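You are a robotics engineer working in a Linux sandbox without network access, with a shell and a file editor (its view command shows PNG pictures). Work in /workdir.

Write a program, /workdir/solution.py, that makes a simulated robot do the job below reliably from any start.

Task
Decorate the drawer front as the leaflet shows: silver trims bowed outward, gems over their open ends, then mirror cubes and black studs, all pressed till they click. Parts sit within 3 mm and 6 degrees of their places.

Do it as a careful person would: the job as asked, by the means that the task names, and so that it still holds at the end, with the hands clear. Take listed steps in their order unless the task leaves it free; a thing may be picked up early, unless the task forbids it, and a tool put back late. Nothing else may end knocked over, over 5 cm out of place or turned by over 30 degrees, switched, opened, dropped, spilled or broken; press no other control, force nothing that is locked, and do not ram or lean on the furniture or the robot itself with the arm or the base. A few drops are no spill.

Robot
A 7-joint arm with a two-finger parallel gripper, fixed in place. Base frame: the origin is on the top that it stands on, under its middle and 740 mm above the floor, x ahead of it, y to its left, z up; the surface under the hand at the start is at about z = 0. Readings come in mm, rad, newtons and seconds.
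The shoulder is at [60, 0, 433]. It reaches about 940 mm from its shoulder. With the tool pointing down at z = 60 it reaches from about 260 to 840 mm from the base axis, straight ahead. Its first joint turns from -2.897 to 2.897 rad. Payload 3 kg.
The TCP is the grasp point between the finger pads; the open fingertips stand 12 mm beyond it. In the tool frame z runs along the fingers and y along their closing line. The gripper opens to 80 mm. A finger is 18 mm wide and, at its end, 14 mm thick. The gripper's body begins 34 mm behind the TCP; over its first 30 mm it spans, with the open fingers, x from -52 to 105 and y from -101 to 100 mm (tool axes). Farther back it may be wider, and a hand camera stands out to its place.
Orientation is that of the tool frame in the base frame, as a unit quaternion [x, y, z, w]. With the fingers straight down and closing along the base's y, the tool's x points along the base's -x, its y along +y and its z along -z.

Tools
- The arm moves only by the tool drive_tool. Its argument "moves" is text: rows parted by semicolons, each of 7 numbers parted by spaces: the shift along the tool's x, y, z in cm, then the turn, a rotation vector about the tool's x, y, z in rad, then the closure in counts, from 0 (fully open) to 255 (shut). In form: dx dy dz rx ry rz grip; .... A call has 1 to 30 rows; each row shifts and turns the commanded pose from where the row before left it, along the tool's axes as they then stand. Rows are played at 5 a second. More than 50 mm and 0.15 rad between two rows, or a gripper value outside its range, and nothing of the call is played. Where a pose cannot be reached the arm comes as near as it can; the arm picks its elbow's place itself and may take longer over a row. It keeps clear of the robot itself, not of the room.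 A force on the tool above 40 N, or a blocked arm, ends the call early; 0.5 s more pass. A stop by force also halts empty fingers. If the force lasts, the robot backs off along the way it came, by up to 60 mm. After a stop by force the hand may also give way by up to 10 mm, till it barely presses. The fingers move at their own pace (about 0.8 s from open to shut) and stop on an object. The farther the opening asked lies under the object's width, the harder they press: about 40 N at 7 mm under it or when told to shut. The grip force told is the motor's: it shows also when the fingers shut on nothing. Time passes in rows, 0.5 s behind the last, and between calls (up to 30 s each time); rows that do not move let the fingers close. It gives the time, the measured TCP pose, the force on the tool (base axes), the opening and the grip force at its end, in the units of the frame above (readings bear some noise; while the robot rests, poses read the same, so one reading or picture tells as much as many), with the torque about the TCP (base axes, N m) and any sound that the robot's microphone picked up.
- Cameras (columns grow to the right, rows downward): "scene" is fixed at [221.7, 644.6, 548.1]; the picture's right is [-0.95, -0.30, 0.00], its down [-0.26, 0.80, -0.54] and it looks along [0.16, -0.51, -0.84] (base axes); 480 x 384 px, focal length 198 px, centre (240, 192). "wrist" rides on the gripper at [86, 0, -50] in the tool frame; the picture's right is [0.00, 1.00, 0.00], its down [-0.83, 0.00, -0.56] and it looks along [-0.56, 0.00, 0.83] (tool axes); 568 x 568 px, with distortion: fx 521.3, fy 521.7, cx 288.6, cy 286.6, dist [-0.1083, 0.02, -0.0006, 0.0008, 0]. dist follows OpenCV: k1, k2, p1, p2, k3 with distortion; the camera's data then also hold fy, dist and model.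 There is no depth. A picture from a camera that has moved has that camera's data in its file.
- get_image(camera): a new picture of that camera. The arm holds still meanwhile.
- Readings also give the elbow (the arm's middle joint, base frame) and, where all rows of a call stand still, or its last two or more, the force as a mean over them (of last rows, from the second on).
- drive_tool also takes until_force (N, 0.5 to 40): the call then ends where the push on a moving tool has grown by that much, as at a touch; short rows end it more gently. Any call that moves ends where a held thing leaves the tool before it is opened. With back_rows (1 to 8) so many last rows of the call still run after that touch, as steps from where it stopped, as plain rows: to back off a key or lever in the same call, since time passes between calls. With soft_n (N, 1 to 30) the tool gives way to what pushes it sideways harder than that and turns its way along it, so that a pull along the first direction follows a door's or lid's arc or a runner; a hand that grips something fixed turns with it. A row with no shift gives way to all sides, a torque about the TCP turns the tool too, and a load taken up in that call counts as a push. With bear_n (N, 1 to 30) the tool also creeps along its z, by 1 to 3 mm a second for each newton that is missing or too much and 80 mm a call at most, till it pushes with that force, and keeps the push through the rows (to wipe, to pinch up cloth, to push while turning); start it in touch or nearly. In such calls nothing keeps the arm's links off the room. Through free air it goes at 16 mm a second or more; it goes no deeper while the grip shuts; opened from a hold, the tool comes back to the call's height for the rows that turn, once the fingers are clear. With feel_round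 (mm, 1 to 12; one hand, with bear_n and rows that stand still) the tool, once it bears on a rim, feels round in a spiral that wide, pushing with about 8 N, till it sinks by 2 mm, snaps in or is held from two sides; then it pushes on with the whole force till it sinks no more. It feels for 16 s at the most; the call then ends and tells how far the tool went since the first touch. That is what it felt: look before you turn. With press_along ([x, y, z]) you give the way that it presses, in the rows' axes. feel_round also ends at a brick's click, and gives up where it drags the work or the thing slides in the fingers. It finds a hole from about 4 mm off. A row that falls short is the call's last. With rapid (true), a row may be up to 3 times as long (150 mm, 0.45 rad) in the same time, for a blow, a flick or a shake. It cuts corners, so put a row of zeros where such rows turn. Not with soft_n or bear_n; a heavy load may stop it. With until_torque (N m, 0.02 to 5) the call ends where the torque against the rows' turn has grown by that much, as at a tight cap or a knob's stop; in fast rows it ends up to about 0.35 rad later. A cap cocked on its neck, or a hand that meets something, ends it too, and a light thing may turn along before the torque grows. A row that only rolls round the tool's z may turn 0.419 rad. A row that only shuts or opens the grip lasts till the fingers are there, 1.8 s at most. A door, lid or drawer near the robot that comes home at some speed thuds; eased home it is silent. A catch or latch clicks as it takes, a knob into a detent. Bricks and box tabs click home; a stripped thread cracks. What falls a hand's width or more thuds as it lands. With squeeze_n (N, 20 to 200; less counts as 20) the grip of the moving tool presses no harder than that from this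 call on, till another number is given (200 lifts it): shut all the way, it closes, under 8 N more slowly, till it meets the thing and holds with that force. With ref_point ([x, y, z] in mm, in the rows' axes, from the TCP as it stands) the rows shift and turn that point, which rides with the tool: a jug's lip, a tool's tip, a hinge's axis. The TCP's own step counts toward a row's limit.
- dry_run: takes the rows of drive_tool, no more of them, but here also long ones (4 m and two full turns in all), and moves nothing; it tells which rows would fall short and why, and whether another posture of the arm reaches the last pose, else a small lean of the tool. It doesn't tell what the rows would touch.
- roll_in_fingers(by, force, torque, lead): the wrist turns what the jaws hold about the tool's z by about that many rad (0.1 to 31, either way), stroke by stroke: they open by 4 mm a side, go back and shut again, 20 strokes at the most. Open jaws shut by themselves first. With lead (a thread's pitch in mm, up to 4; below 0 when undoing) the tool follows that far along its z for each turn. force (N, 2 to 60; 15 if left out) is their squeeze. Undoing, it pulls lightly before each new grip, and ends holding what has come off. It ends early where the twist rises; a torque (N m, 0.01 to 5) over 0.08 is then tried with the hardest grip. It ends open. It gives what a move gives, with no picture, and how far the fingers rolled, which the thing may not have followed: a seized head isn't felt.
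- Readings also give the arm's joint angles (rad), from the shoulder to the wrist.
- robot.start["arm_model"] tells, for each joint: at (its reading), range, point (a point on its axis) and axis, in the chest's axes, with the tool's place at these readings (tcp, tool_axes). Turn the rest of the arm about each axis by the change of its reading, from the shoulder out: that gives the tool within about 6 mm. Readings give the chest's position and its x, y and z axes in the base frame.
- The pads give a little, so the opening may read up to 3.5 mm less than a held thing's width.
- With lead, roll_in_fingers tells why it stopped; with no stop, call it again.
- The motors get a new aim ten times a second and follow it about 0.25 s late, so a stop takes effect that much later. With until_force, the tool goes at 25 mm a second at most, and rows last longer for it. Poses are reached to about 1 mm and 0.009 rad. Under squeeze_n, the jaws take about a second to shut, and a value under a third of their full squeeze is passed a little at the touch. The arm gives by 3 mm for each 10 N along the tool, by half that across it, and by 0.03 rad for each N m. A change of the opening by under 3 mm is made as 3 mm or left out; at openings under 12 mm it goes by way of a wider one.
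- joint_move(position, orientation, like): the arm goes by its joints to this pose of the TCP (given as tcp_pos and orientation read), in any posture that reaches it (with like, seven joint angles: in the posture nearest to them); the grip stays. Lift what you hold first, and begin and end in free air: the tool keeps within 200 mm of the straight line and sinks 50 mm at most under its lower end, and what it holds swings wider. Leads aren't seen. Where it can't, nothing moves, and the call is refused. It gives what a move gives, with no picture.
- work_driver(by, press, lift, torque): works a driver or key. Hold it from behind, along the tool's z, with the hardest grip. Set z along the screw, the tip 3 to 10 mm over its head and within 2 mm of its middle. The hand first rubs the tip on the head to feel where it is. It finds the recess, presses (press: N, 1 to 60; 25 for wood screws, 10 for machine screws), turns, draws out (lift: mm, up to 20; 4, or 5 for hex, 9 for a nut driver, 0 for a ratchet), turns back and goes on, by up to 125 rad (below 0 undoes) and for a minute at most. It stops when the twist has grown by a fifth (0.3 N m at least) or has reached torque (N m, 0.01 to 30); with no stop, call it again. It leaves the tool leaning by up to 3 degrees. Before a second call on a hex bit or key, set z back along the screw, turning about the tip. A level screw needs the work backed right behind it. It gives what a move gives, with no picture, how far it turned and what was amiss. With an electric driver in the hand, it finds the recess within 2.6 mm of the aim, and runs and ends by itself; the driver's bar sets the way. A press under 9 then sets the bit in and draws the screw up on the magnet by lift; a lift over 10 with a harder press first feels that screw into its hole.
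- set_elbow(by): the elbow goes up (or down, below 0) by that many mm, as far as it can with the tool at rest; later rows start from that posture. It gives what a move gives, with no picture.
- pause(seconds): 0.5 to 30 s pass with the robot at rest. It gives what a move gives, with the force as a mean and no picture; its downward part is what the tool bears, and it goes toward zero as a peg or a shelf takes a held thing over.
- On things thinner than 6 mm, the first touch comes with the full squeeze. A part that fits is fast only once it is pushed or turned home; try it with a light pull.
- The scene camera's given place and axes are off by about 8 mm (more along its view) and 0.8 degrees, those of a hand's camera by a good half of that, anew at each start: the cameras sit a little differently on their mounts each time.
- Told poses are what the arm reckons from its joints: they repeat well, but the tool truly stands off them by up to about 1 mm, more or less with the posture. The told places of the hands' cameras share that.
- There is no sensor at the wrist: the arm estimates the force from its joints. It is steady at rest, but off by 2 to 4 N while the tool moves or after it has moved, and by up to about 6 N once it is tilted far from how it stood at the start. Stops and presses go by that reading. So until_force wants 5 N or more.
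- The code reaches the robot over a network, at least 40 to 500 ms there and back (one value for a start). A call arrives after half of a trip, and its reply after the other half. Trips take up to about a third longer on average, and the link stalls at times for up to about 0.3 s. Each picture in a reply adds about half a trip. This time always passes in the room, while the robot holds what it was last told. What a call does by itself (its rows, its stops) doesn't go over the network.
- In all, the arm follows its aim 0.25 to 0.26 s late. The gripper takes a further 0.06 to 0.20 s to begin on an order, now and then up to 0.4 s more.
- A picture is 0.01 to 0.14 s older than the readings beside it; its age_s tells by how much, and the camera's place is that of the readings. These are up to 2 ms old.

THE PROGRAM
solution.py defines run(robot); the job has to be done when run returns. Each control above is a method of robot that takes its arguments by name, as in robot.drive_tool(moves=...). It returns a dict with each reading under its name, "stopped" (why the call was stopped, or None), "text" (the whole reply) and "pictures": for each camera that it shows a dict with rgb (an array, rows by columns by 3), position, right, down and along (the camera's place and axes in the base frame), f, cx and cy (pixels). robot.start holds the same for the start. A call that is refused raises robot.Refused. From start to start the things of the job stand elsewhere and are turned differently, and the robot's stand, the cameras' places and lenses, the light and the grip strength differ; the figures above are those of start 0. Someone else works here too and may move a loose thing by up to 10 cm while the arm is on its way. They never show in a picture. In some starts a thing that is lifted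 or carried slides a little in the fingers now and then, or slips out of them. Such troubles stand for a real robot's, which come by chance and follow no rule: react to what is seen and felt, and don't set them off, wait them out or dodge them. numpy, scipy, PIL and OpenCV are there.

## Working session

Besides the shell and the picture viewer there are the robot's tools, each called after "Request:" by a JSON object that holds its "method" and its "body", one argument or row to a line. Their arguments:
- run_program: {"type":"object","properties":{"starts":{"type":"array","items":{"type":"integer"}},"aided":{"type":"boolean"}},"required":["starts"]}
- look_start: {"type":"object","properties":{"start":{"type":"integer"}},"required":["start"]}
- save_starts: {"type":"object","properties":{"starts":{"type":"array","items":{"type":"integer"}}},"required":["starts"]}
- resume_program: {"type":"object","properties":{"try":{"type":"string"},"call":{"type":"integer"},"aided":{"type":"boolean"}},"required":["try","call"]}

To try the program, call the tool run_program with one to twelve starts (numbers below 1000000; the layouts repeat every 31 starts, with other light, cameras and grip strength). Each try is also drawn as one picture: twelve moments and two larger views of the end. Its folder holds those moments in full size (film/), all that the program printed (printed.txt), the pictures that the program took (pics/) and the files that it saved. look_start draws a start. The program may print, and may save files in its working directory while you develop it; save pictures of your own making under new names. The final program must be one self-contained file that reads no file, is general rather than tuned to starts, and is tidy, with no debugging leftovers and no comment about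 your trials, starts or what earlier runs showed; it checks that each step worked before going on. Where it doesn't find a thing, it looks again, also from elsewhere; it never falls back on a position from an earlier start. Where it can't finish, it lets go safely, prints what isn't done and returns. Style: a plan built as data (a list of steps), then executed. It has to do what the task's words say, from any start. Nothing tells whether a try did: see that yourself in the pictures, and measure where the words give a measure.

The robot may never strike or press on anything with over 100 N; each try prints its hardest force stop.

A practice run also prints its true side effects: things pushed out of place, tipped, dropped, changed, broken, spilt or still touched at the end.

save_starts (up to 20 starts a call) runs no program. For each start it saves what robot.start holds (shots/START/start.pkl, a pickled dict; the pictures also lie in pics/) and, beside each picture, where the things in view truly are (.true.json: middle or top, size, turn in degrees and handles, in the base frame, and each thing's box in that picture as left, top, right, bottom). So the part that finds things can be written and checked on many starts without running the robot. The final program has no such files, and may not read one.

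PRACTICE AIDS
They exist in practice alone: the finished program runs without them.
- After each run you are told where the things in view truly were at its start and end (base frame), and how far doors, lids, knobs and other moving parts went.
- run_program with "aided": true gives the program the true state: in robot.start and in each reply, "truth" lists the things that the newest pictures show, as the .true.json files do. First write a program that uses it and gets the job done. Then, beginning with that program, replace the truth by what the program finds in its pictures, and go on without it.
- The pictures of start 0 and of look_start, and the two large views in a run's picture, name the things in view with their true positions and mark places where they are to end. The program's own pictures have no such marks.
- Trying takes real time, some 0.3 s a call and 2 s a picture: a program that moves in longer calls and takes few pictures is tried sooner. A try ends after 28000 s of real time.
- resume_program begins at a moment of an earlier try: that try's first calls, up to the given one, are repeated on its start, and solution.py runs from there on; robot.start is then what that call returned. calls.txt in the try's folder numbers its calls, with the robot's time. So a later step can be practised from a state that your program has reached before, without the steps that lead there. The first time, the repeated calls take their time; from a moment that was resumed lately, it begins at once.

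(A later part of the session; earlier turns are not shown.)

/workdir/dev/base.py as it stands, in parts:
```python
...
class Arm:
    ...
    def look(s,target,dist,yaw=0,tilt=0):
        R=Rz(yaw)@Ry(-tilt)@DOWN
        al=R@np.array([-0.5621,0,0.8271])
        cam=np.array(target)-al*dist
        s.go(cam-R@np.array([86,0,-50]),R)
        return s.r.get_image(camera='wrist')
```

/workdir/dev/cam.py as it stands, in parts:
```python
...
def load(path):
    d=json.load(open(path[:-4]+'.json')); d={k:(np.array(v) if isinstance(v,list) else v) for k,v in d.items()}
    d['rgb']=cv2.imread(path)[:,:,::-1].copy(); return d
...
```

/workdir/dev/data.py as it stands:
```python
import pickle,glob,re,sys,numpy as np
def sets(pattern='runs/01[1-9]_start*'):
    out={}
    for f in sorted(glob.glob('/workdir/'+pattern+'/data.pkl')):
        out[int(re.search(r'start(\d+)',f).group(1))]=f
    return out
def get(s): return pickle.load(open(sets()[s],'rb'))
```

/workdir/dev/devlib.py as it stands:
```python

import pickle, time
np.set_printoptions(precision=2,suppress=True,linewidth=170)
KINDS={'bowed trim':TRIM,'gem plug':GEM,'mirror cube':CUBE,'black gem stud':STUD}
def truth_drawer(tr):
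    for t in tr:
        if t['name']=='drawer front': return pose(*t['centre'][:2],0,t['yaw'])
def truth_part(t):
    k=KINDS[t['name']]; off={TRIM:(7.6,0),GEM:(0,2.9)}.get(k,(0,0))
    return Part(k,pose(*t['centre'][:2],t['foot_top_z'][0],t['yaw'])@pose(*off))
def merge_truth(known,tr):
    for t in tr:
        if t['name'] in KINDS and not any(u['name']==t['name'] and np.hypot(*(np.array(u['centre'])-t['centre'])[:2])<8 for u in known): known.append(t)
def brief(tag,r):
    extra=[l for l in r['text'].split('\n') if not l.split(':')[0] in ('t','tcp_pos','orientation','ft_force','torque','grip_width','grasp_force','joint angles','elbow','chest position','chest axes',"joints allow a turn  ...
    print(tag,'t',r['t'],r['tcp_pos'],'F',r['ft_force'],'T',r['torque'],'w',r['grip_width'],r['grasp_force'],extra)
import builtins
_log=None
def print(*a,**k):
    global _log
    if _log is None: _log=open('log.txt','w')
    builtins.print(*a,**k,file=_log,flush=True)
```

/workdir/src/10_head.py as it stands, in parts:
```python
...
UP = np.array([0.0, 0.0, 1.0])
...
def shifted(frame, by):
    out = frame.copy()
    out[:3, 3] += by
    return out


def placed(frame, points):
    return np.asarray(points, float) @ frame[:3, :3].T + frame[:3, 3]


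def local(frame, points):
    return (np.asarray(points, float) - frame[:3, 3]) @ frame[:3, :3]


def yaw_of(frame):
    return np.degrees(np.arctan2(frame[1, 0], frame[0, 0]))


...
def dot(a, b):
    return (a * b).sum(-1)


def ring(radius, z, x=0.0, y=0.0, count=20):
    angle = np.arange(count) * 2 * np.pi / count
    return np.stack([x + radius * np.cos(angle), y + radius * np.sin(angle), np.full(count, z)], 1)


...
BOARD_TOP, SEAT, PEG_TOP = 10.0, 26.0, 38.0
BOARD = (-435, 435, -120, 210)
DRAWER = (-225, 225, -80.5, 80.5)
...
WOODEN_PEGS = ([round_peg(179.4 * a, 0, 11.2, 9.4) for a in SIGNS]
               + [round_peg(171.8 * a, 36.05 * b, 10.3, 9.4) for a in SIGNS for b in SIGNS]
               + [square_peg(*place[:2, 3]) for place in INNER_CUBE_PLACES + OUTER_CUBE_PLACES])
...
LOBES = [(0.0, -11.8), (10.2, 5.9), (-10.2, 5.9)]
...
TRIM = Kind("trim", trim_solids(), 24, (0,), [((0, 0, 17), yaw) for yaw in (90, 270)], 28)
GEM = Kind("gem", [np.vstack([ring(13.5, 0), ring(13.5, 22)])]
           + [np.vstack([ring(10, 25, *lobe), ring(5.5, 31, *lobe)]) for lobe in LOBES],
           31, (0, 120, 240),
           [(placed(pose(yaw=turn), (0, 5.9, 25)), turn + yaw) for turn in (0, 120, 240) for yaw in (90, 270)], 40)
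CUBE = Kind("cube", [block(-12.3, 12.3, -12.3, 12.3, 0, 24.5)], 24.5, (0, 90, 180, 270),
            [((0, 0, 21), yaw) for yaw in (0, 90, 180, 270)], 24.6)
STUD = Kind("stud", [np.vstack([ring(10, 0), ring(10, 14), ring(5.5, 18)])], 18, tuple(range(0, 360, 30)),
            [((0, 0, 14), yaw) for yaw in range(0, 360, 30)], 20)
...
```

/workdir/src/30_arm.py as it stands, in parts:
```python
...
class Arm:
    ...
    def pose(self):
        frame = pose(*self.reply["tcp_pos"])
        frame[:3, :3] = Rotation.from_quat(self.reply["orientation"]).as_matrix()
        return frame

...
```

View /workdir/dev/a.png

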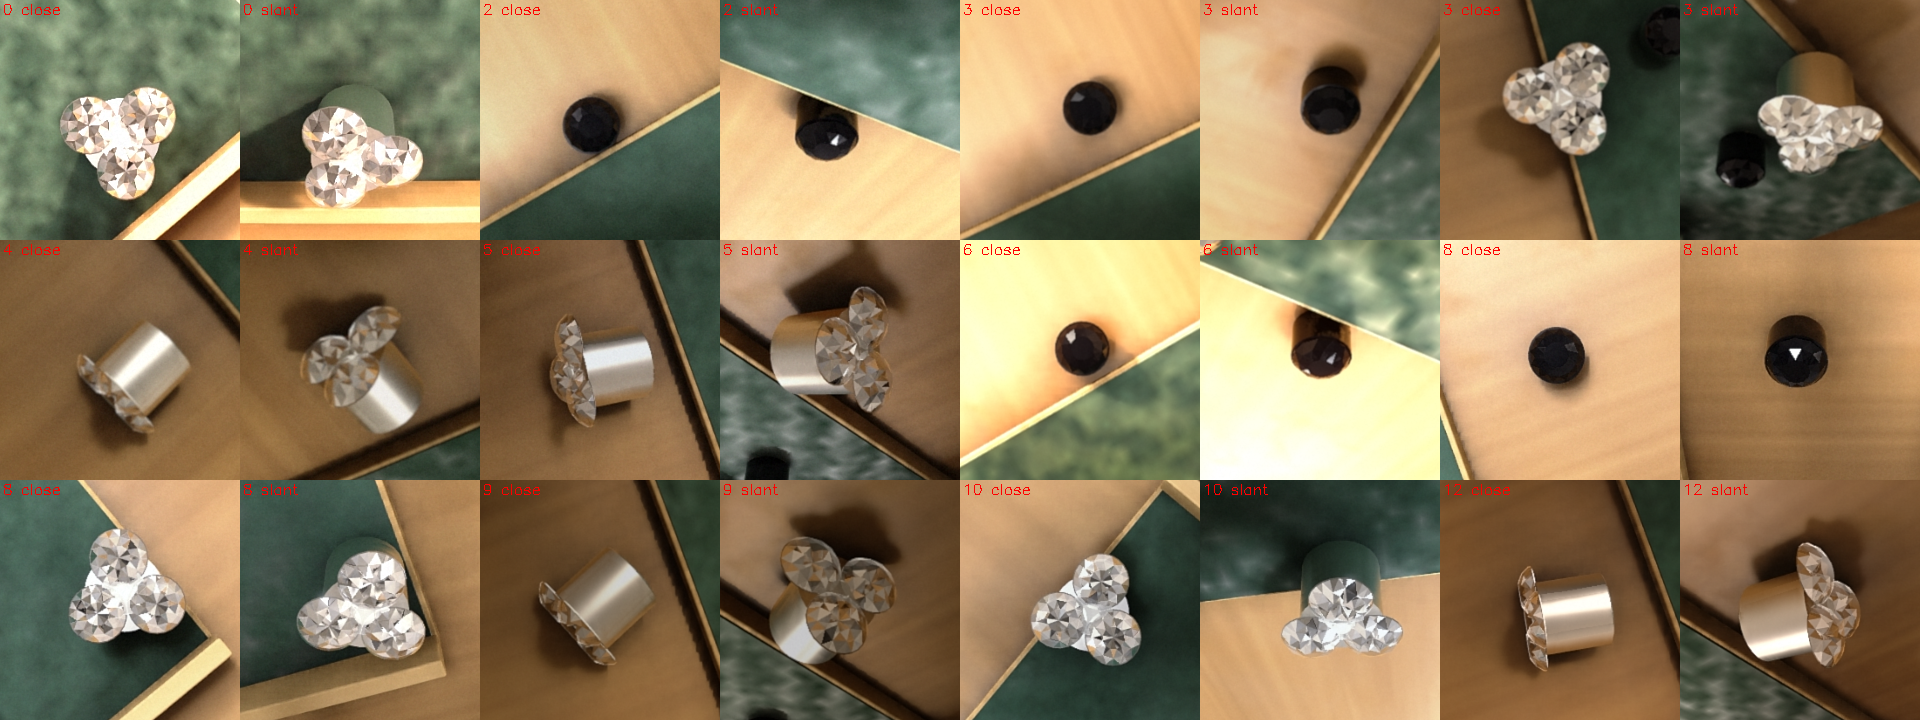

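```bash
cd /workdir; cat > src/40_vision.py <<'EOF'

# ---------------------------------------------------------------- seeing the drawer

class Picture:
    """A picture with its camera's data. `mount` corrects the camera's told place."""

    def __init__(self, data, mount=np.eye(4)):
        self.rgb, self.mount = np.asarray(data["rgb"], np.float32), mount
        self.told = np.eye(4)
        self.told[:3] = np.stack([data[key] for key in ("right", "down", "along", "position")], 1)
        self.focal = np.array([data["f"], data.get("fy", data["f"])])
        self.centre = np.array([data["cx"], data["cy"]])
        self.distortion = data.get("dist", np.zeros(5))

    def eye(self):
        return (self.told @ self.mount)[:3, 3]

    def pixels(self, points, mount=None):
        """Where points appear; those far out of view are put outside the picture."""
        seen = local(self.told @ (self.mount if mount is None else mount), points)
        x, y = np.moveaxis(seen[..., :2] / np.maximum(seen[..., 2:], 1), -1, 0)
        k1, k2, p1, p2 = self.distortion[:4]
        r2 = x * x + y * y
        radial = 1 + k1 * r2 + k2 * r2 * r2
        bent = np.stack([x * radial + 2 * p1 * x * y + p2 * (r2 + 2 * x * x),
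                         y * radial + 2 * p2 * x * y + p1 * (r2 + 2 * y * y)], -1)
        return np.where(seen[..., 2:] > 1, bent * self.focal + self.centre, -1e4)

    def shows(self, pixels):
        """Whether pixels lie in the picture, clear of the corners that the open fingers hide."""
        u, v = np.moveaxis(pixels / self.rgb.shape[1::-1], -1, 0)
        return (abs(u - 0.5) < 0.495) & (abs(v - 0.5) < 0.495) & ((v < 0.75) | (abs(u - 0.5) < 0.27))

    def from_above(self, frame, xs, ys):
        """The picture redrawn on a grid in the frame's level plane, and which cells it shows."""
        x, y = np.meshgrid(xs, ys)
        pixels = self.pixels(placed(frame, np.stack([x, y, 0 * x], -1))).astype(np.float32)
        image = cv2.remap(self.rgb, pixels, None, cv2.INTER_LINEAR, borderMode=cv2.BORDER_REPLICATE)
        return image, self.shows(pixels)


def within(x, y, box, margin=0):
    return (x > box[0] - margin) & (x < box[1] + margin) & (y > box[2] - margin) & (y < box[3] + margin)


def find_board(pictures):
    """The drawer's rough pose, from the green around it, or None."""
    step = 6
    xs, ys = np.arange(-500, 1300, step), np.arange(-1000, 1300, step)
    votes, views = 0, 0
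    for picture in pictures:
        image, shown = picture.from_above(pose(z=BOARD_TOP + 4), xs, ys)
        red, green, blue = np.moveaxis(image, -1, 0)
        votes = votes + shown * np.where((green > 1.1 * red + 2) & (green > blue), 1.0, -0.4)
        views = views + shown
    evidence = (votes / np.maximum(views, 1)).astype(np.float32)
    span = np.arange(-540, 541, step)
    grid = np.stack([*np.meshgrid(span, span), np.zeros((len(span),) * 2)], -1)

    def match(yaw):
        x, y, _ = np.moveaxis(local(pose(yaw=yaw), grid), -1, 0)
        felt = within(x, y, BOARD, -6) & ~within(x, y, DRAWER)
        pattern = np.where(felt, 1, -1.0 * within(x, y, BOARD, 50)) / felt.sum()
        _, score, _, (column, row) = cv2.minMaxLoc(cv2.matchTemplate(evidence, pattern.astype(np.float32), cv2.TM_CCORR))
        return score, yaw, xs[column] - span[0], ys[row] - span[0]

    rough = max(map(match, range(0, 360, 4)))[1]
    score, yaw, x, y = max(map(match, rough + np.arange(-3, 3.1, 0.5)))
    find_board.score = score
    return pose(x, y, 0, yaw) if score > 0.45 else None


def woodiness(picture):
    """High where the picture is orange, near zero where it is white, grey or black."""
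    brightness = picture.rgb.sum(-1)
    white = np.median(picture.rgb[brightness >= np.percentile(brightness, 75)], 0)
    red, _, blue = np.moveaxis(picture.rgb / white, -1, 0)
    return cv2.GaussianBlur(red - blue, (0, 0), 0.7)


def peg_offset(picture, wood, pegs, reach):
    """How many pixels from their expected places the pegs appear."""
    pattern = np.zeros(wood.shape, np.float32)
    for peg in pegs:
        cv2.fillConvexPoly(pattern, cv2.convexHull(picture.pixels(peg).round().astype(np.int32)), 1)
    pattern -= cv2.GaussianBlur(pattern, (0, 0), 8)
    scores = cv2.matchTemplate(np.pad(wood, reach), pattern, cv2.TM_CCORR)
    return np.array(cv2.minMaxLoc(scores)[3]) - reach


def outline_edges(picture, image, solid, reach, offset=0, least=0.02):
    """Points on a convex solid's outline, their outward normals and where the image drops there."""
    corners = picture.pixels(solid) + offset
    first = cv2.convexHull(corners.astype(np.float32), returnPoints=False)[:, 0]
    second = np.roll(first, -1)
    sides = corners[second] - corners[first]
    lengths = np.linalg.norm(sides, axis=1)
    ends = np.r_[0, np.cumsum(lengths)]
    walk = np.arange(0, ends[-1], 3.0)
    side = np.searchsorted(ends, walk, "right") - 1
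    share = ((walk - ends[side]) / lengths[side])[:, None]
    points = solid[first[side]] * (1 - share) + solid[second[side]] * share
    expected = corners[first[side]] + share * sides[side]
    normals = sides[side][:, ::-1] * [1, -1] / lengths[side, None]
    normals *= np.sign(dot(normals, expected - corners.mean(0)))[:, None]
    steps = np.arange(-reach, reach + 0.1, 0.5)
    probes = expected[:, None] + steps[:, None] * normals[:, None]
    drop = -2 * np.gradient(ndimage.map_coordinates(image, [probes[..., 1], probes[..., 0]], order=1), axis=1)
    best = np.clip(drop.argmax(1), 1, len(steps) - 2)
    before, peak, after = (drop[np.arange(len(best)), best + i] for i in (-1, 0, 1))
    fine = steps[best] + 0.5 * np.clip((before - after) / (2 * (before - 2 * peak + after) - 1e-9), -1, 1)
    return tuple(values[peak > least] for values in (points, normals, expected + fine[:, None] * normals))


def small_motion(values):
    """A pose from a shift in mm and a rotation vector in hundredths of a rad."""
    motion = pose(*values[:3])
    motion[:3, :3] = Rotation.from_rotvec(np.asarray(values[3:]) / 100).as_matrix()
    return motion


def calibrate(pictures, drawer):
    """The drawer's pose and the camera's mount that best explain the pegs' outlines, or None."""
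    woods = [woodiness(picture) for picture in pictures]
    values = np.zeros(9)

    def unpack(values):
        return drawer @ pose(values[0], values[1], 0, values[2]), small_motion(values[3:])

    for reach in (5, 5, 3, 2.5):
        frame, mount = unpack(values)
        edges = []
        for picture, wood in zip(pictures, woods):
            picture.mount = mount
            pegs = [placed(frame, peg) for peg in WOODEN_PEGS]
            pegs = [peg for peg in pegs if picture.shows(picture.pixels(peg)).all()]
            offset = peg_offset(picture, wood, pegs, 50) if reach > 3 else 0
            for peg in pegs:
                points, normals, seen = outline_edges(picture, wood, peg, reach, offset)
                edges.append((picture, local(frame, points), normals, seen))

        def misses(values):
            frame, mount = unpack(values)
            return np.concatenate([dot(picture.pixels(placed(frame, points), mount) - seen, normals)
                                   for picture, points, normals, seen in edges] + [0.3 * values])

        if sum(len(points) for _, points, _, _ in edges) < 60 * len(pictures):
            return None
        fit = optimize.least_squares(misses, values, loss="soft_l1", f_scale=0.7, max_nfev=20)
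        values = fit.x
    calibrate.info = values, np.median(abs(fit.fun)), len(fit.fun)
    return unpack(values) if np.median(abs(fit.fun)) < 1.0 else None

EOF
cat > dev/lib.py <<'EOF'
import glob,sys
sys.path.insert(0,'/workdir/dev')
_src=''.join(open(f).read() for f in sorted(glob.glob('/workdir/src/*.py')))
open('/tmp/_all.py','w').write(_src)
exec(compile(_src,'/tmp/_all.py','exec'))
exec(open('/workdir/dev/devlib.py').read().split('import builtins')[0])
import data
EOF
cat > dev/t_cal.py <<'EOF'
from lib import *
for s in range(31):
    st=pickle.load(open(f'shots/{s}/start.pkl','rb')); import json
    tr=json.load(open(f'shots/{s}/pics/000_scene.true.json')); tr=tr if isinstance(tr,list) else tr['things']
    D=truth_drawer(tr); t=time.time()
    B=find_board([Picture(p) for p in st['pictures'].values()])
    line='%d %.2f'%(s,find_board.score)
    if B is not None: E=np.linalg.inv(D)@B; line+=' err %s %.1f'%(E[:2,3],yaw_of(E))
    if s in data.sets():
        d=data.get(s); B=find_board([Picture(p) for tag,p,_ in d['shots'] if tag=='survey']); E=np.linalg.inv(D)@B; line+=' | %.2f err %s %.1f'%(find_board.score,E[:2,3],yaw_of(E))
        r=calibrate([Picture(p) for tag,p,_ in d['shots'] if tag=='cal'],B); E=np.linalg.inv(D)@r[0]
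        line+=' | %s %.2f mount %s res %.2f n %d'%(E[:2,3],yaw_of(E),calibrate.info[0][3:],*calibrate.info[1:])
        pickle.dump(r,open(f'dev/cal_{s}.pkl','wb'))
    print(line,'%.1fs'%(time.time()-t))
EOF
PYTHONPATH=dev python dev/t_cal.py
```

```text
Traceback (most recent call last):
  File "/workdir/dev/t_cal.py", line 1, in <module>
    from lib import *
  File "/workdir/dev/lib.py", line 5, in <module>
    exec(compile(_src,'/tmp/_all.py','exec'))
    ~~~~^^^^^^^^^^^^^^^^^^^^^^^^^^^^^^^^^^^^^
  File "/tmp/_all.py", line 10, in <module>
    import cv2
ModuleNotFoundError: No module named 'cv2'
```

```bash
cd /workdir; echo $PYTHONPATH; python dev/t_cal.py
```

```text
0 0.35 | 1.09 err [9. 2.] 0.5 | [-0.34  0.51] -0.01 mount [ 4.29 -4.17  0.87 -0.45  0.35  0.43] res 0.38 n 954 1.0s
1 1.03 err [15.  2.] -0.0 | 1.16 err [-3.  2.] -0.0 | [ 0.43 -0.86] 0.03 mount [-1.87 -2.48  1.55  0.73 -0.69 -0.52] res 0.50 n 961 1.0s
2 0.69 err [ 1. -4.] -0.0 | 1.15 err [7. 2.] -0.0 | [ 1.23 -0.44] -0.05 mount [ 3.17 -3.21  5.14 -0.93  1.27  0.19] res 0.41 n 971 0.9s
3 0.97 err [-2.12 -7.78] 1.0 | 1.16 err [-2.12 -7.78] 0.5 | [0.26 1.29] 0.01 mount [-1.64  4.55 -5.19 -0.58  0.16  0.8 ] res 0.38 n 994 1.0s
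4 1.03 err [-9.  8.] 0.5 | 1.16 err [-3. -4.] -0.0 | [ 0.1  -0.78] -0.04 mount [-4.4  -2.79 -5.17 -0.16  0.87  0.93] res 0.42 n 919 1.0s
5 0.53 err [7. 2.] -0.0 | 1.17 err [ 1. -4.] -0.0 | [ 0.72 -1.28] -0.06 mount [ 3.58 -0.14  0.89 -0.53 -0.49  0.21] res 0.37 n 946 1.0s
6 0.55 err [ -5. -10.] -0.0 | 1.10 err [ 1. -4.] -0.0 | [-1.25  0.31] -0.00 mount [ 0.67  3.69 -2.52 -0.56  0.16  0.12] res 0.42 n 939 1.0s
7 0.88 err [-1.  8.] -0.0 | 1.18 err [ 5. -4.] -0.0 | [0.33 0.74] 0.00 mount [ 2.97 -0.86  0.11 -0.75 -0.08  0.44] res 0.38 n 944 0.9s
8 0.84 err [-15.  -4.] -0.0 | 1.19 err [ 3. -4.] -0.0 | [ 0.13 -1.19] 0.05 mount [ 2.26  0.98  3.47 -0.42  0.21 -0.38] res 0.36 n 960 0.9s
9 1.01 err [-5. -4.] -0.0 | 1.15 err [ 7. -4.] 0.5 | [ 0.29 -1.24] -0.02 mount [ 4.64 -2.8   2.2  -1.83 -0.48  0.56] res 0.42 n 942 0.9s
10 1.15 err [13.  8.] -0.0 | 1.21 err [-5. -4.] -0.0 | [ 0.55 -0.4 ] 0.07 mount [-0.42 -1.92 -4.2  -0.4  -1.45  0.39] res 0.35 n 933 1.0s
11 0.36 | 1.02 err [1. 2.] 0.5 | [-1.34  0.15] 0.06 mount [  0.83   0.62 -11.25  -0.11   0.6    0.91] res 0.50 n 897 0.9s
12 0.90 err [-13.  -4.] 1.5 | 1.12 err [-1.  2.] -0.0 | [-0.05  0.61] -0.04 mount [-0.68 -5.28 -4.92 -1.51  0.71  1.02] res 0.51 n 914 0.9s
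13 0.49 err [-11.  -4.] -0.0 0.3s
14 0.90 err [-19.   2.] 0.5 0.3s
15 0.63 err [ 9. -4.] -0.0 0.3s
16 0.58 err [-9.  2.] -2.0 0.3s
17 0.70 err [-0.   -4.24] -0.5 0.3s
18 0.67 err [-3.  2.] -0.0 0.3s
19 0.72 err [7. 8.] -0.0 0.3s
20 0.65 err [-2.83  0.  ] 0.5 0.3s
21 0.63 err [1. 2.] -0.0 0.3s
22 0.99 err [-5. -4.] -0.0 0.3s
23 0.75 err [ 1. -4.] -0.0 0.3s
24 0.97 err [  5. -16.] 0.5 0.3s
25 0.69 err [7. 2.] -0.0 0.3s
26 0.36 0.3s
27 0.81 err [ -7. -10.] -0.0 0.3s
28 0.78 err [  7. -10.] 0.5 0.3sTraceback (most recent call last):
    m, n = a.shape[-2:]
    ^^^^
ValueError: not enough values to unpack (expected 2, got 0)

During handling of the above exception, another exception occurred:

Traceback (most recent call last):
  File "/workdir/dev/t_cal.py", line 8, in <module>
    if B is not None: E=np.linalg.inv(D)@B; line+=' err %s %.1f'%(E[:2,3],yaw_of(E))
                        ~~~~~~~~~~~~~^^^
numpy.linalg.LinAlgError: 0-dimensional array given. Array must be at least two-dimensional
```

```bash
cd /workdir; cat > dev/t_col.py <<'EOF'
from lib import *
for s in sorted(data.sets()):
    d=data.get(s); D,M=pickle.load(open(f'dev/cal_{s}.pkl','rb'))
    ws=[]
    for tag,p,_ in d['shots']:
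        if tag=='cal':
            im,sh=Picture(p,M).from_above(shifted(D,UP*26),np.arange(-220,220,2),np.arange(-75,75,2)); ws.append(np.median(im[sh],0))
    w=np.median(ws,0); line='%2d white %s sd %.3f'%(s,w,np.std([x[0]/x[2] for x in ws])); w=w/w.mean()
    F=[];W=[]
    for tag,p,_ in d['shots']:
        if tag=='survey' or tag[0]=='close':
            xs,ys=np.arange(-560,560,3),np.arange(-200,195,3); x,y=np.meshgrid(xs,ys)
            P=Picture(p,M); im,sh=P.from_above(shifted(D,UP*10),xs,ys); im=im/w
            F.append(im[sh&within(x,y,BOARD,-15)&~within(x,y,DRAWER,25)]); W.append(im[sh&(abs(x)>450)])
    for n,A in(('felt',F),('wood',W)):
        A=np.vstack(A); L=np.log(A+8); line+=' | %s G %s g-r %s g-b %s'%(n,np.percentile(A[:,1],[3,50,90]).round(),np.percentile(L[:,1]-L[:,0],[8,50,92]),np.percentile(L[:,1]-L[:,2],[8,50,92]))
    print(line)
EOF
python dev/t_col.py
```

```text
 0 white [233.5  214.38 212.94] sd 0.052 | felt G [ 23.  78. 134.] g-r [0.05 0.25 0.33] g-b [0.13 0.2  0.26] | wood G [ 87. 210. 234.] g-r [-0.27 -0.12 -0.01] g-b [0.3  0.42 0.51]
 1 white [252.6  241.19 241.53] sd 0.017 | felt G [ 34.  95. 165.] g-r [0.04 0.24 0.33] g-b [0.1  0.19 0.24] | wood G [ 24. 252. 259.] g-r [-0.3   0.02  0.05] g-b [0.11 0.36 0.51]
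 2 white [221.43 219.63 222.02] sd 0.011 | felt G [ 29.  74. 113.] g-r [0.02 0.3  0.36] g-b [0.1  0.17 0.22] | wood G [ 50. 171. 210.] g-r [-0.29 -0.23 -0.07] g-b [0.25 0.38 0.5 ]
 3 white [226.69 218.1  211.27] sd 0.004 | felt G [ 17.  65. 106.] g-r [0.02 0.27 0.33] g-b [0.12 0.18 0.23] | wood G [ 64. 127. 212.] g-r [-0.28 -0.25 -0.09] g-b [0.26 0.4  0.46]
 4 white [212.25 207.08 199.51] sd 0.038 | felt G [ 21.  66. 112.] g-r [0.05 0.29 0.35] g-b [0.12 0.18 0.24] | wood G [ 73. 128. 213.] g-r [-0.28 -0.25 -0.1 ] g-b [0.27 0.4  0.47]
 5 white [219.83 212.71 211.99] sd 0.018 | felt G [ 23.  72. 114.] g-r [0.04 0.27 0.33] g-b [0.12 0.17 0.21] | wood G [ 45. 116. 218.] g-r [-0.34 -0.26 -0.07] g-b [0.25 0.43 0.57]
 6 white [253.53 251.82 238.24] sd 0.038 | felt G [ 33.  87. 140.] g-r [-0.01  0.18  0.27] g-b [0.12 0.22 0.29] | wood G [ 49. 215. 251.] g-r [-0.36 -0.14  0.01] g-b [0.2  0.4  0.54]
 7 white [194.06 187.95 186.37] sd 0.019 | felt G [ 24.  69. 113.] g-r [0.04 0.28 0.34] g-b [0.11 0.17 0.21] | wood G [ 53. 158. 198.] g-r [-0.29 -0.25 -0.11] g-b [0.27 0.39 0.48]
 8 white [215.75 213.54 219.08] sd 0.034 | felt G [ 24.  70. 116.] g-r [0.03 0.29 0.35] g-b [0.1  0.16 0.2 ] | wood G [ 94. 167. 216.] g-r [-0.27 -0.24 -0.09] g-b [0.25 0.37 0.44]
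 9 white [198.78 185.35 171.83] sd 0.026 | felt G [20. 62. 94.] g-r [0.05 0.27 0.32] g-b [0.15 0.22 0.27] | wood G [ 37. 119. 188.] g-r [-0.34 -0.24 -0.04] g-b [0.27 0.43 0.6 ]
10 white [220.34 220.89 230.04] sd 0.024 | felt G [ 31.  77. 129.] g-r [0.02 0.3  0.36] g-b [0.08 0.15 0.19] | wood G [ 48. 157. 242.] g-r [-0.29 -0.23 -0.04] g-b [0.26 0.38 0.51]
11 white [234.34 206.8  184.59] sd 0.057 | felt G [ 22.  69. 112.] g-r [0.04 0.27 0.32] g-b [0.15 0.23 0.29] | wood G [ 39. 112. 221.] g-r [-0.3  -0.24 -0.01] g-b [0.29 0.46 0.58]
12 white [225.31 205.58 194.22] sd 0.037 | felt G [ 26.  69. 110.] g-r [0.07 0.27 0.32] g-b [0.15 0.21 0.25] | wood G [ 56. 125. 204.] g-r [-0.29 -0.26 -0.09] g-b [0.3  0.45 0.52]
```

```bash
cd /workdir; python - <<'EOF'
s=open('src/10_head.py').read()
s=s.replace("[np.vstack([ring(10, 25, *lobe), ring(5.5, 31, *lobe)]) for lobe in LOBES]","[np.vstack([ring(6, 24, *lobe), ring(10, 27.5, *lobe), ring(5.5, 31, *lobe)]) for lobe in LOBES]").replace("ring(13.5, 22)","ring(13.5, 25)")
open('src/10_head.py','w').write(s)
EOF
cat > src/50_parts.py <<'EOF'

# ---------------------------------------------------------------- seeing the loose parts

def white_of(pictures, drawer):
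    """The colour that the camera gives to the white drawer."""
    colours = []
    for picture in pictures:
        image, shown = picture.from_above(shifted(drawer, SEAT * UP), np.arange(-220, 220, 2), np.arange(-75, 75, 2))
        colours.append(np.median(image[shown], 0))
    white = np.median(colours, 0)
    return (white / white.mean()).astype(np.float32)


def edge_directions(image, floor):
    """Edges as a strength that levels off at 1, times the cosine and sine of twice their direction."""
    image = image.reshape(*image.shape[:2], -1)
    dy, dx = np.gradient(image, axis=(0, 1))
    strength = (dx * dx + dy * dy).sum(-1) + floor ** 2
    return (dx * dx - dy * dy).sum(-1) / strength, 2 * (dx * dy).sum(-1) / strength


def cues(image, step):
    """For each cell: how silvery it is, how black it is, and its edge directions."""
    logs = cv2.GaussianBlur(np.log(image + 8), (0, 0), 0.7)
    red, green, blue = np.moveaxis(logs, -1, 0)
    plain = np.clip(1.15 - (green - blue + 0.6 * np.maximum(green - red, 0)) / 0.26, 0, 1)
    around = cv2.medianBlur(np.clip(45 * (red + green) / 2, 0, 255).astype(np.uint8), int(25 / step) * 2 + 1) / 45
    black = np.clip((around - (red + green) / 2 - 0.15) / 0.45, 0, 1)
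    shades = np.stack([logs.mean(-1), 1.5 * (green - red), 1.5 * (green - blue)], -1)
    return np.stack([plain * (1 - black), black * (0.3 + 0.7 * plain), *edge_directions(shades, 0.075)], -1).astype(np.float32)


@dataclass(frozen=True, eq=False)
class Look:
    """How a part looks from above while it rests in a certain way."""

    kind: Kind
    rest: np.ndarray   # its pose on a level top
    level: float       # the height of its outline
    period: int        # the turn after which it looks the same
    cue: int           # 0 if it looks silvery, 1 if black
    least: float       # the score from which it counts as seen

    def pattern(self, yaw, step):
        """Weights for the cues, which give 1 for a perfect match."""
        solids = [placed(pose(yaw=yaw) @ self.rest, solid)[:, :2] for solid in self.kind.solids]
        half, fine = int(self.radius() / step) + int(7 / step), 4
        mask = np.zeros(((2 * half + 1) * fine,) * 2, np.float32)
        for solid in solids:
            corners = ((solid / step + half + 0.5) * fine - 0.5) * 16
            cv2.fillConvexPoly(mask, cv2.convexHull(corners.round().astype(np.int32)), 1, shift=4)
        outside = cv2.distanceTransform(np.uint8(mask == 0), cv2.DIST_L2, 5) * step / fine
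        if self.kind is CUBE:
            mask *= cv2.distanceTransform(np.uint8(mask), cv2.DIST_L2, 5) * step / fine < 1.7
        mask, band = (cv2.resize(np.float32(layer), None, fx=1 / fine, fy=1 / fine, interpolation=cv2.INTER_AREA)
                      for layer in (mask, (outside > 0) & (outside < 4)))
        edges = np.stack(edge_directions(cv2.GaussianBlur(mask, (0, 0), 0.6), 1.0), -1)
        weights = np.zeros((*mask.shape, 4), np.float32)
        weights[..., self.cue] = 0.5 * (mask / mask.sum() - band / band.sum())
        weights[..., 2:] = 0.5 * edges / np.linalg.norm(edges, axis=-1).sum()
        return weights

    def radius(self):
        return np.linalg.norm(placed(self.rest, np.vstack(self.kind.solids))[:, :2], axis=1).max()


def lying(kind, tilt, roll):
    """The pose of a part that has fallen over toward its x, centred and resting on the top."""
    rest = pose(pitch=tilt) @ pose(yaw=roll) @ pose(z=-kind.height / 2)
    return shifted(rest, -UP * placed(rest, np.vstack(kind.solids))[:, 2].min())


LOOKS = [Look(TRIM, pose(), 24, 360, 0, 0.3), Look(GEM, pose(), 27.5, 120, 0, 0.3),
         Look(CUBE, pose(), 24.5, 90, 0, 0.3), Look(STUD, pose(), 9, 1, 1, 0.3),
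         Look(GEM, lying(GEM, 85, -90), 16, 360, 0, 0.3), Look(GEM, lying(GEM, 73, 90), 19, 360, 0, 0.3)]


def best_matches(field, look, yaws, step):
    """For each cell, the look's best score there and the yaw that gives it."""
    patterns = [look.pattern(yaw, step) for yaw in yaws]
    padded = np.pad(field, [(len(patterns[0]) // 2,) * 2] * 2 + [(0, 0)])
    scores = np.stack([cv2.matchTemplate(padded, pattern, cv2.TM_CCORR) for pattern in patterns])
    return scores.max(0), np.asarray(yaws)[scores.argmax(0)]

EOF
cat > dev/t_det.py <<'EOF'
from lib import *
import functools
Look.pattern=functools.cache(Look.pattern)
step=1.25; rows=[]; ims=[]
for s in map(int,sys.argv[1:]):
    d=data.get(s); D,M=pickle.load(open(f'dev/cal_{s}.pkl','rb')); wh=white_of([Picture(p,M) for t,p,_ in d['shots'] if t=='cal'],D)
    parts=[(t,truth_part(t)) for t in d['known']]; best={}; false={}; t0=time.time()
    for i,(tag,p,_) in enumerate(d['shots'][:5]):
        P=Picture(p,M); x0=(-420,-210,0,210,420)[i]; xs=np.arange(max(x0-280,-600),min(x0+280,600),step); ys=np.arange(-240,215,step); x,y=np.meshgrid(xs,ys)
        for li,L in enumerate(LOOKS):
            z=L.level+(10 if li<4 else 0)
            im,sh=P.from_above(shifted(D,UP*z),xs,ys); F=cues(im/wh,step); ok=sh&~within(x,y,DRAWER,4)&(y<203)
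            F*=ok[...,None]
            if li==1 and i in(0,4): ims.append(np.hstack([cv2.resize(a,(370,364)) for a in (im[...,::-1],255*np.dstack([F[...,0],F[...,1],np.hypot(F[...,2],F[...,3])*.7]))]))
            sc,ya=best_matches(F,L,list(range(0,L.period,4 if li==0 else 10)),step); sc*=ok
            free=np.ones_like(ok)
            for j,(t,q) in enumerate(parts):
                c=local(D,t['centre'] if t['tilt']>3 else q.pose[:3,3]); r=np.hypot(x-c[0],y-c[1])
                if q.kind is L.kind and (t['tilt']>3)==(li>3) and (r<9).any(): best[j]=max(best.get(j,0),sc[r<9].max())
                free&=r>(60 if q.kind is TRIM else 25)
                if not(q.kind is L.kind and (t['tilt']>3)==(li>3)) and (r<20).any(): false[li,'x']=max(false.get((li,'x'),(0,)),(round(sc[r<20].max(),2),q.kind.name))
            k=np.unravel_index((sc*free).argmax(),sc.shape); false[li,'b']=max(false.get((li,'b'),(0,)),(round(sc[k],2),int(x[k]),int(y[k])))
    print(s,'%.0fs'%(time.time()-t0),' '.join('%s%s%.2f'%(parts[j][1].kind.name[0],'L' if parts[j][0]['tilt']>3 else '',best.get(j,0)) for j in sorted(range(12),key=lambda j:parts[j][1].kind.name)))
    print('    bg',' '.join('%.2f(%d,%d)'%false[li,'b'] for li in range(6)),'| cross',' '.join('%.2f%s'%false[li,'x'] for li in range(6)))
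ims=ims[:8]
cv2.imwrite('dev/a.png',np.vstack([np.hstack(ims[i:i+2]) for i in range(0,len(ims),2)]))
EOF
python dev/t_det.py 6 4 1 11 0 3 5 9 12 2
```

```text
6 19s c0.73 c0.75 c0.75 c0.70 g0.72 g0.74 g0.74 g0.74 s0.75 s0.72 t0.67 t0.60
    bg 0.27(240,-162) 0.33(138,-161) 0.28(196,132) 0.42(121,-147) 0.31(127,-173) 0.28(137,-175) | cross 0.21cube 0.28cube 0.40trim 0.34gem 0.47cube 0.44gem
4 19s c0.75 c0.74 c0.76 c0.72 g0.78 g0.78 gL0.50 g0.76 s0.58 s0.60 t0.76 t0.64
    bg 0.33(65,-153) 0.39(47,-166) 0.33(45,-160) 0.55(41,-146) 0.39(50,-171) 0.39(47,-173) | cross 0.24gem 0.41gem 0.43trim 0.33gem 0.53cube 0.49gem
1 19s c0.71 c0.71 c0.72 c0.71 g0.77 g0.69 g0.80 g0.40 s0.58 s0.71 t0.63 t0.64
    bg 0.37(216,-162) 0.34(527,-151) 0.31(183,-161) 0.45(181,-146) 0.38(185,-171) 0.34(233,-168) | cross 0.22cube 0.28cube 0.42trim 0.33gem 0.48cube 0.47gem
11 19s c0.73 c0.71 c0.71 c0.71 g0.78 g0.76 g0.75 g0.82 s0.73 s0.70 t0.73 t0.68
    bg 0.32(260,-161) 0.35(131,-160) 0.28(222,-158) 0.45(122,-146) 0.34(122,-170) 0.31(218,-167) | cross 0.21gem 0.29trim 0.47trim 0.32gem 0.45cube 0.46gem
0 22s c0.69 c0.71 c0.63 c0.63 g0.73 g0.74 g0.51 g0.78 s0.71 s0.54 t0.66 t0.57
    bg 0.31(202,-162) 0.40(47,-163) 0.35(47,-158) 0.49(43,-145) 0.44(52,-170) 0.41(51,-172) | cross 0.21gem 0.28trim 0.45trim 0.40cube 0.46cube 0.44gem
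3 23s c0.73 c0.74 c0.76 c0.73 g0.79 g0.76 g0.78 g0.83 s0.76 s0.67 t0.76 t0.61
    bg 0.30(263,-117) 0.33(326,-132) 0.25(290,-92) 0.27(260,-92) 0.31(295,-101) 0.28(328,-142) | cross 0.22gem 0.34cube 0.42trim 0.38cube 0.53cube 0.49cube
5 22s c0.67 c0.71 c0.75 c0.71 g0.82 g0.80 g0.78 gL0.57 s0.74 s0.72 t0.76 t0.75
    bg 0.33(436,-141) 0.33(141,-161) 0.23(186,-223) 0.45(122,-146) 0.31(130,-173) 0.29(223,-153) | cross 0.27stud 0.42gem 0.44trim 0.29gem 0.51cube 0.47gem
9 22s c0.75 c0.68 c0.73 c0.69 g0.79 g0.81 g0.78 gL0.52 s0.68 s0.72 t0.74 t0.64
    bg 0.28(437,-138) 0.33(141,-160) 0.23(247,-158) 0.43(121,-145) 0.32(130,-172) 0.28(138,-172) | cross 0.19gem 0.40gem 0.42trim 0.31gem 0.45trim 0.47gem
12 22s c0.68 c0.73 c0.75 c0.70 g0.72 g0.79 g0.81 gL0.51 s0.76 s0.71 t0.76 t0.64
    bg 0.35(378,-143) 0.37(103,-161) 0.28(107,-161) 0.49(60,-146) 0.41(106,-171) 0.34(106,-173) | cross 0.21gem 0.41gem 0.43trim 0.36cube 0.48cube 0.49gem
2 23s c0.73 c0.72 c0.73 c0.76 g0.83 g0.82 g0.81 g0.78 s0.74 s0.69 t0.74 t0.65
    bg 0.34(436,-141) 0.34(132,-161) 0.25(225,-160) 0.45(121,-146) 0.32(123,-173) 0.30(468,-151) | cross 0.28cube 0.32cube 0.45trim 0.33gem 0.53cube 0.51cube[ WARN:0@210.541] global loadsave.cpp:1063 imwrite_ Unsupported depth image for selected encoder is fallbacked to CV_8U.
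```

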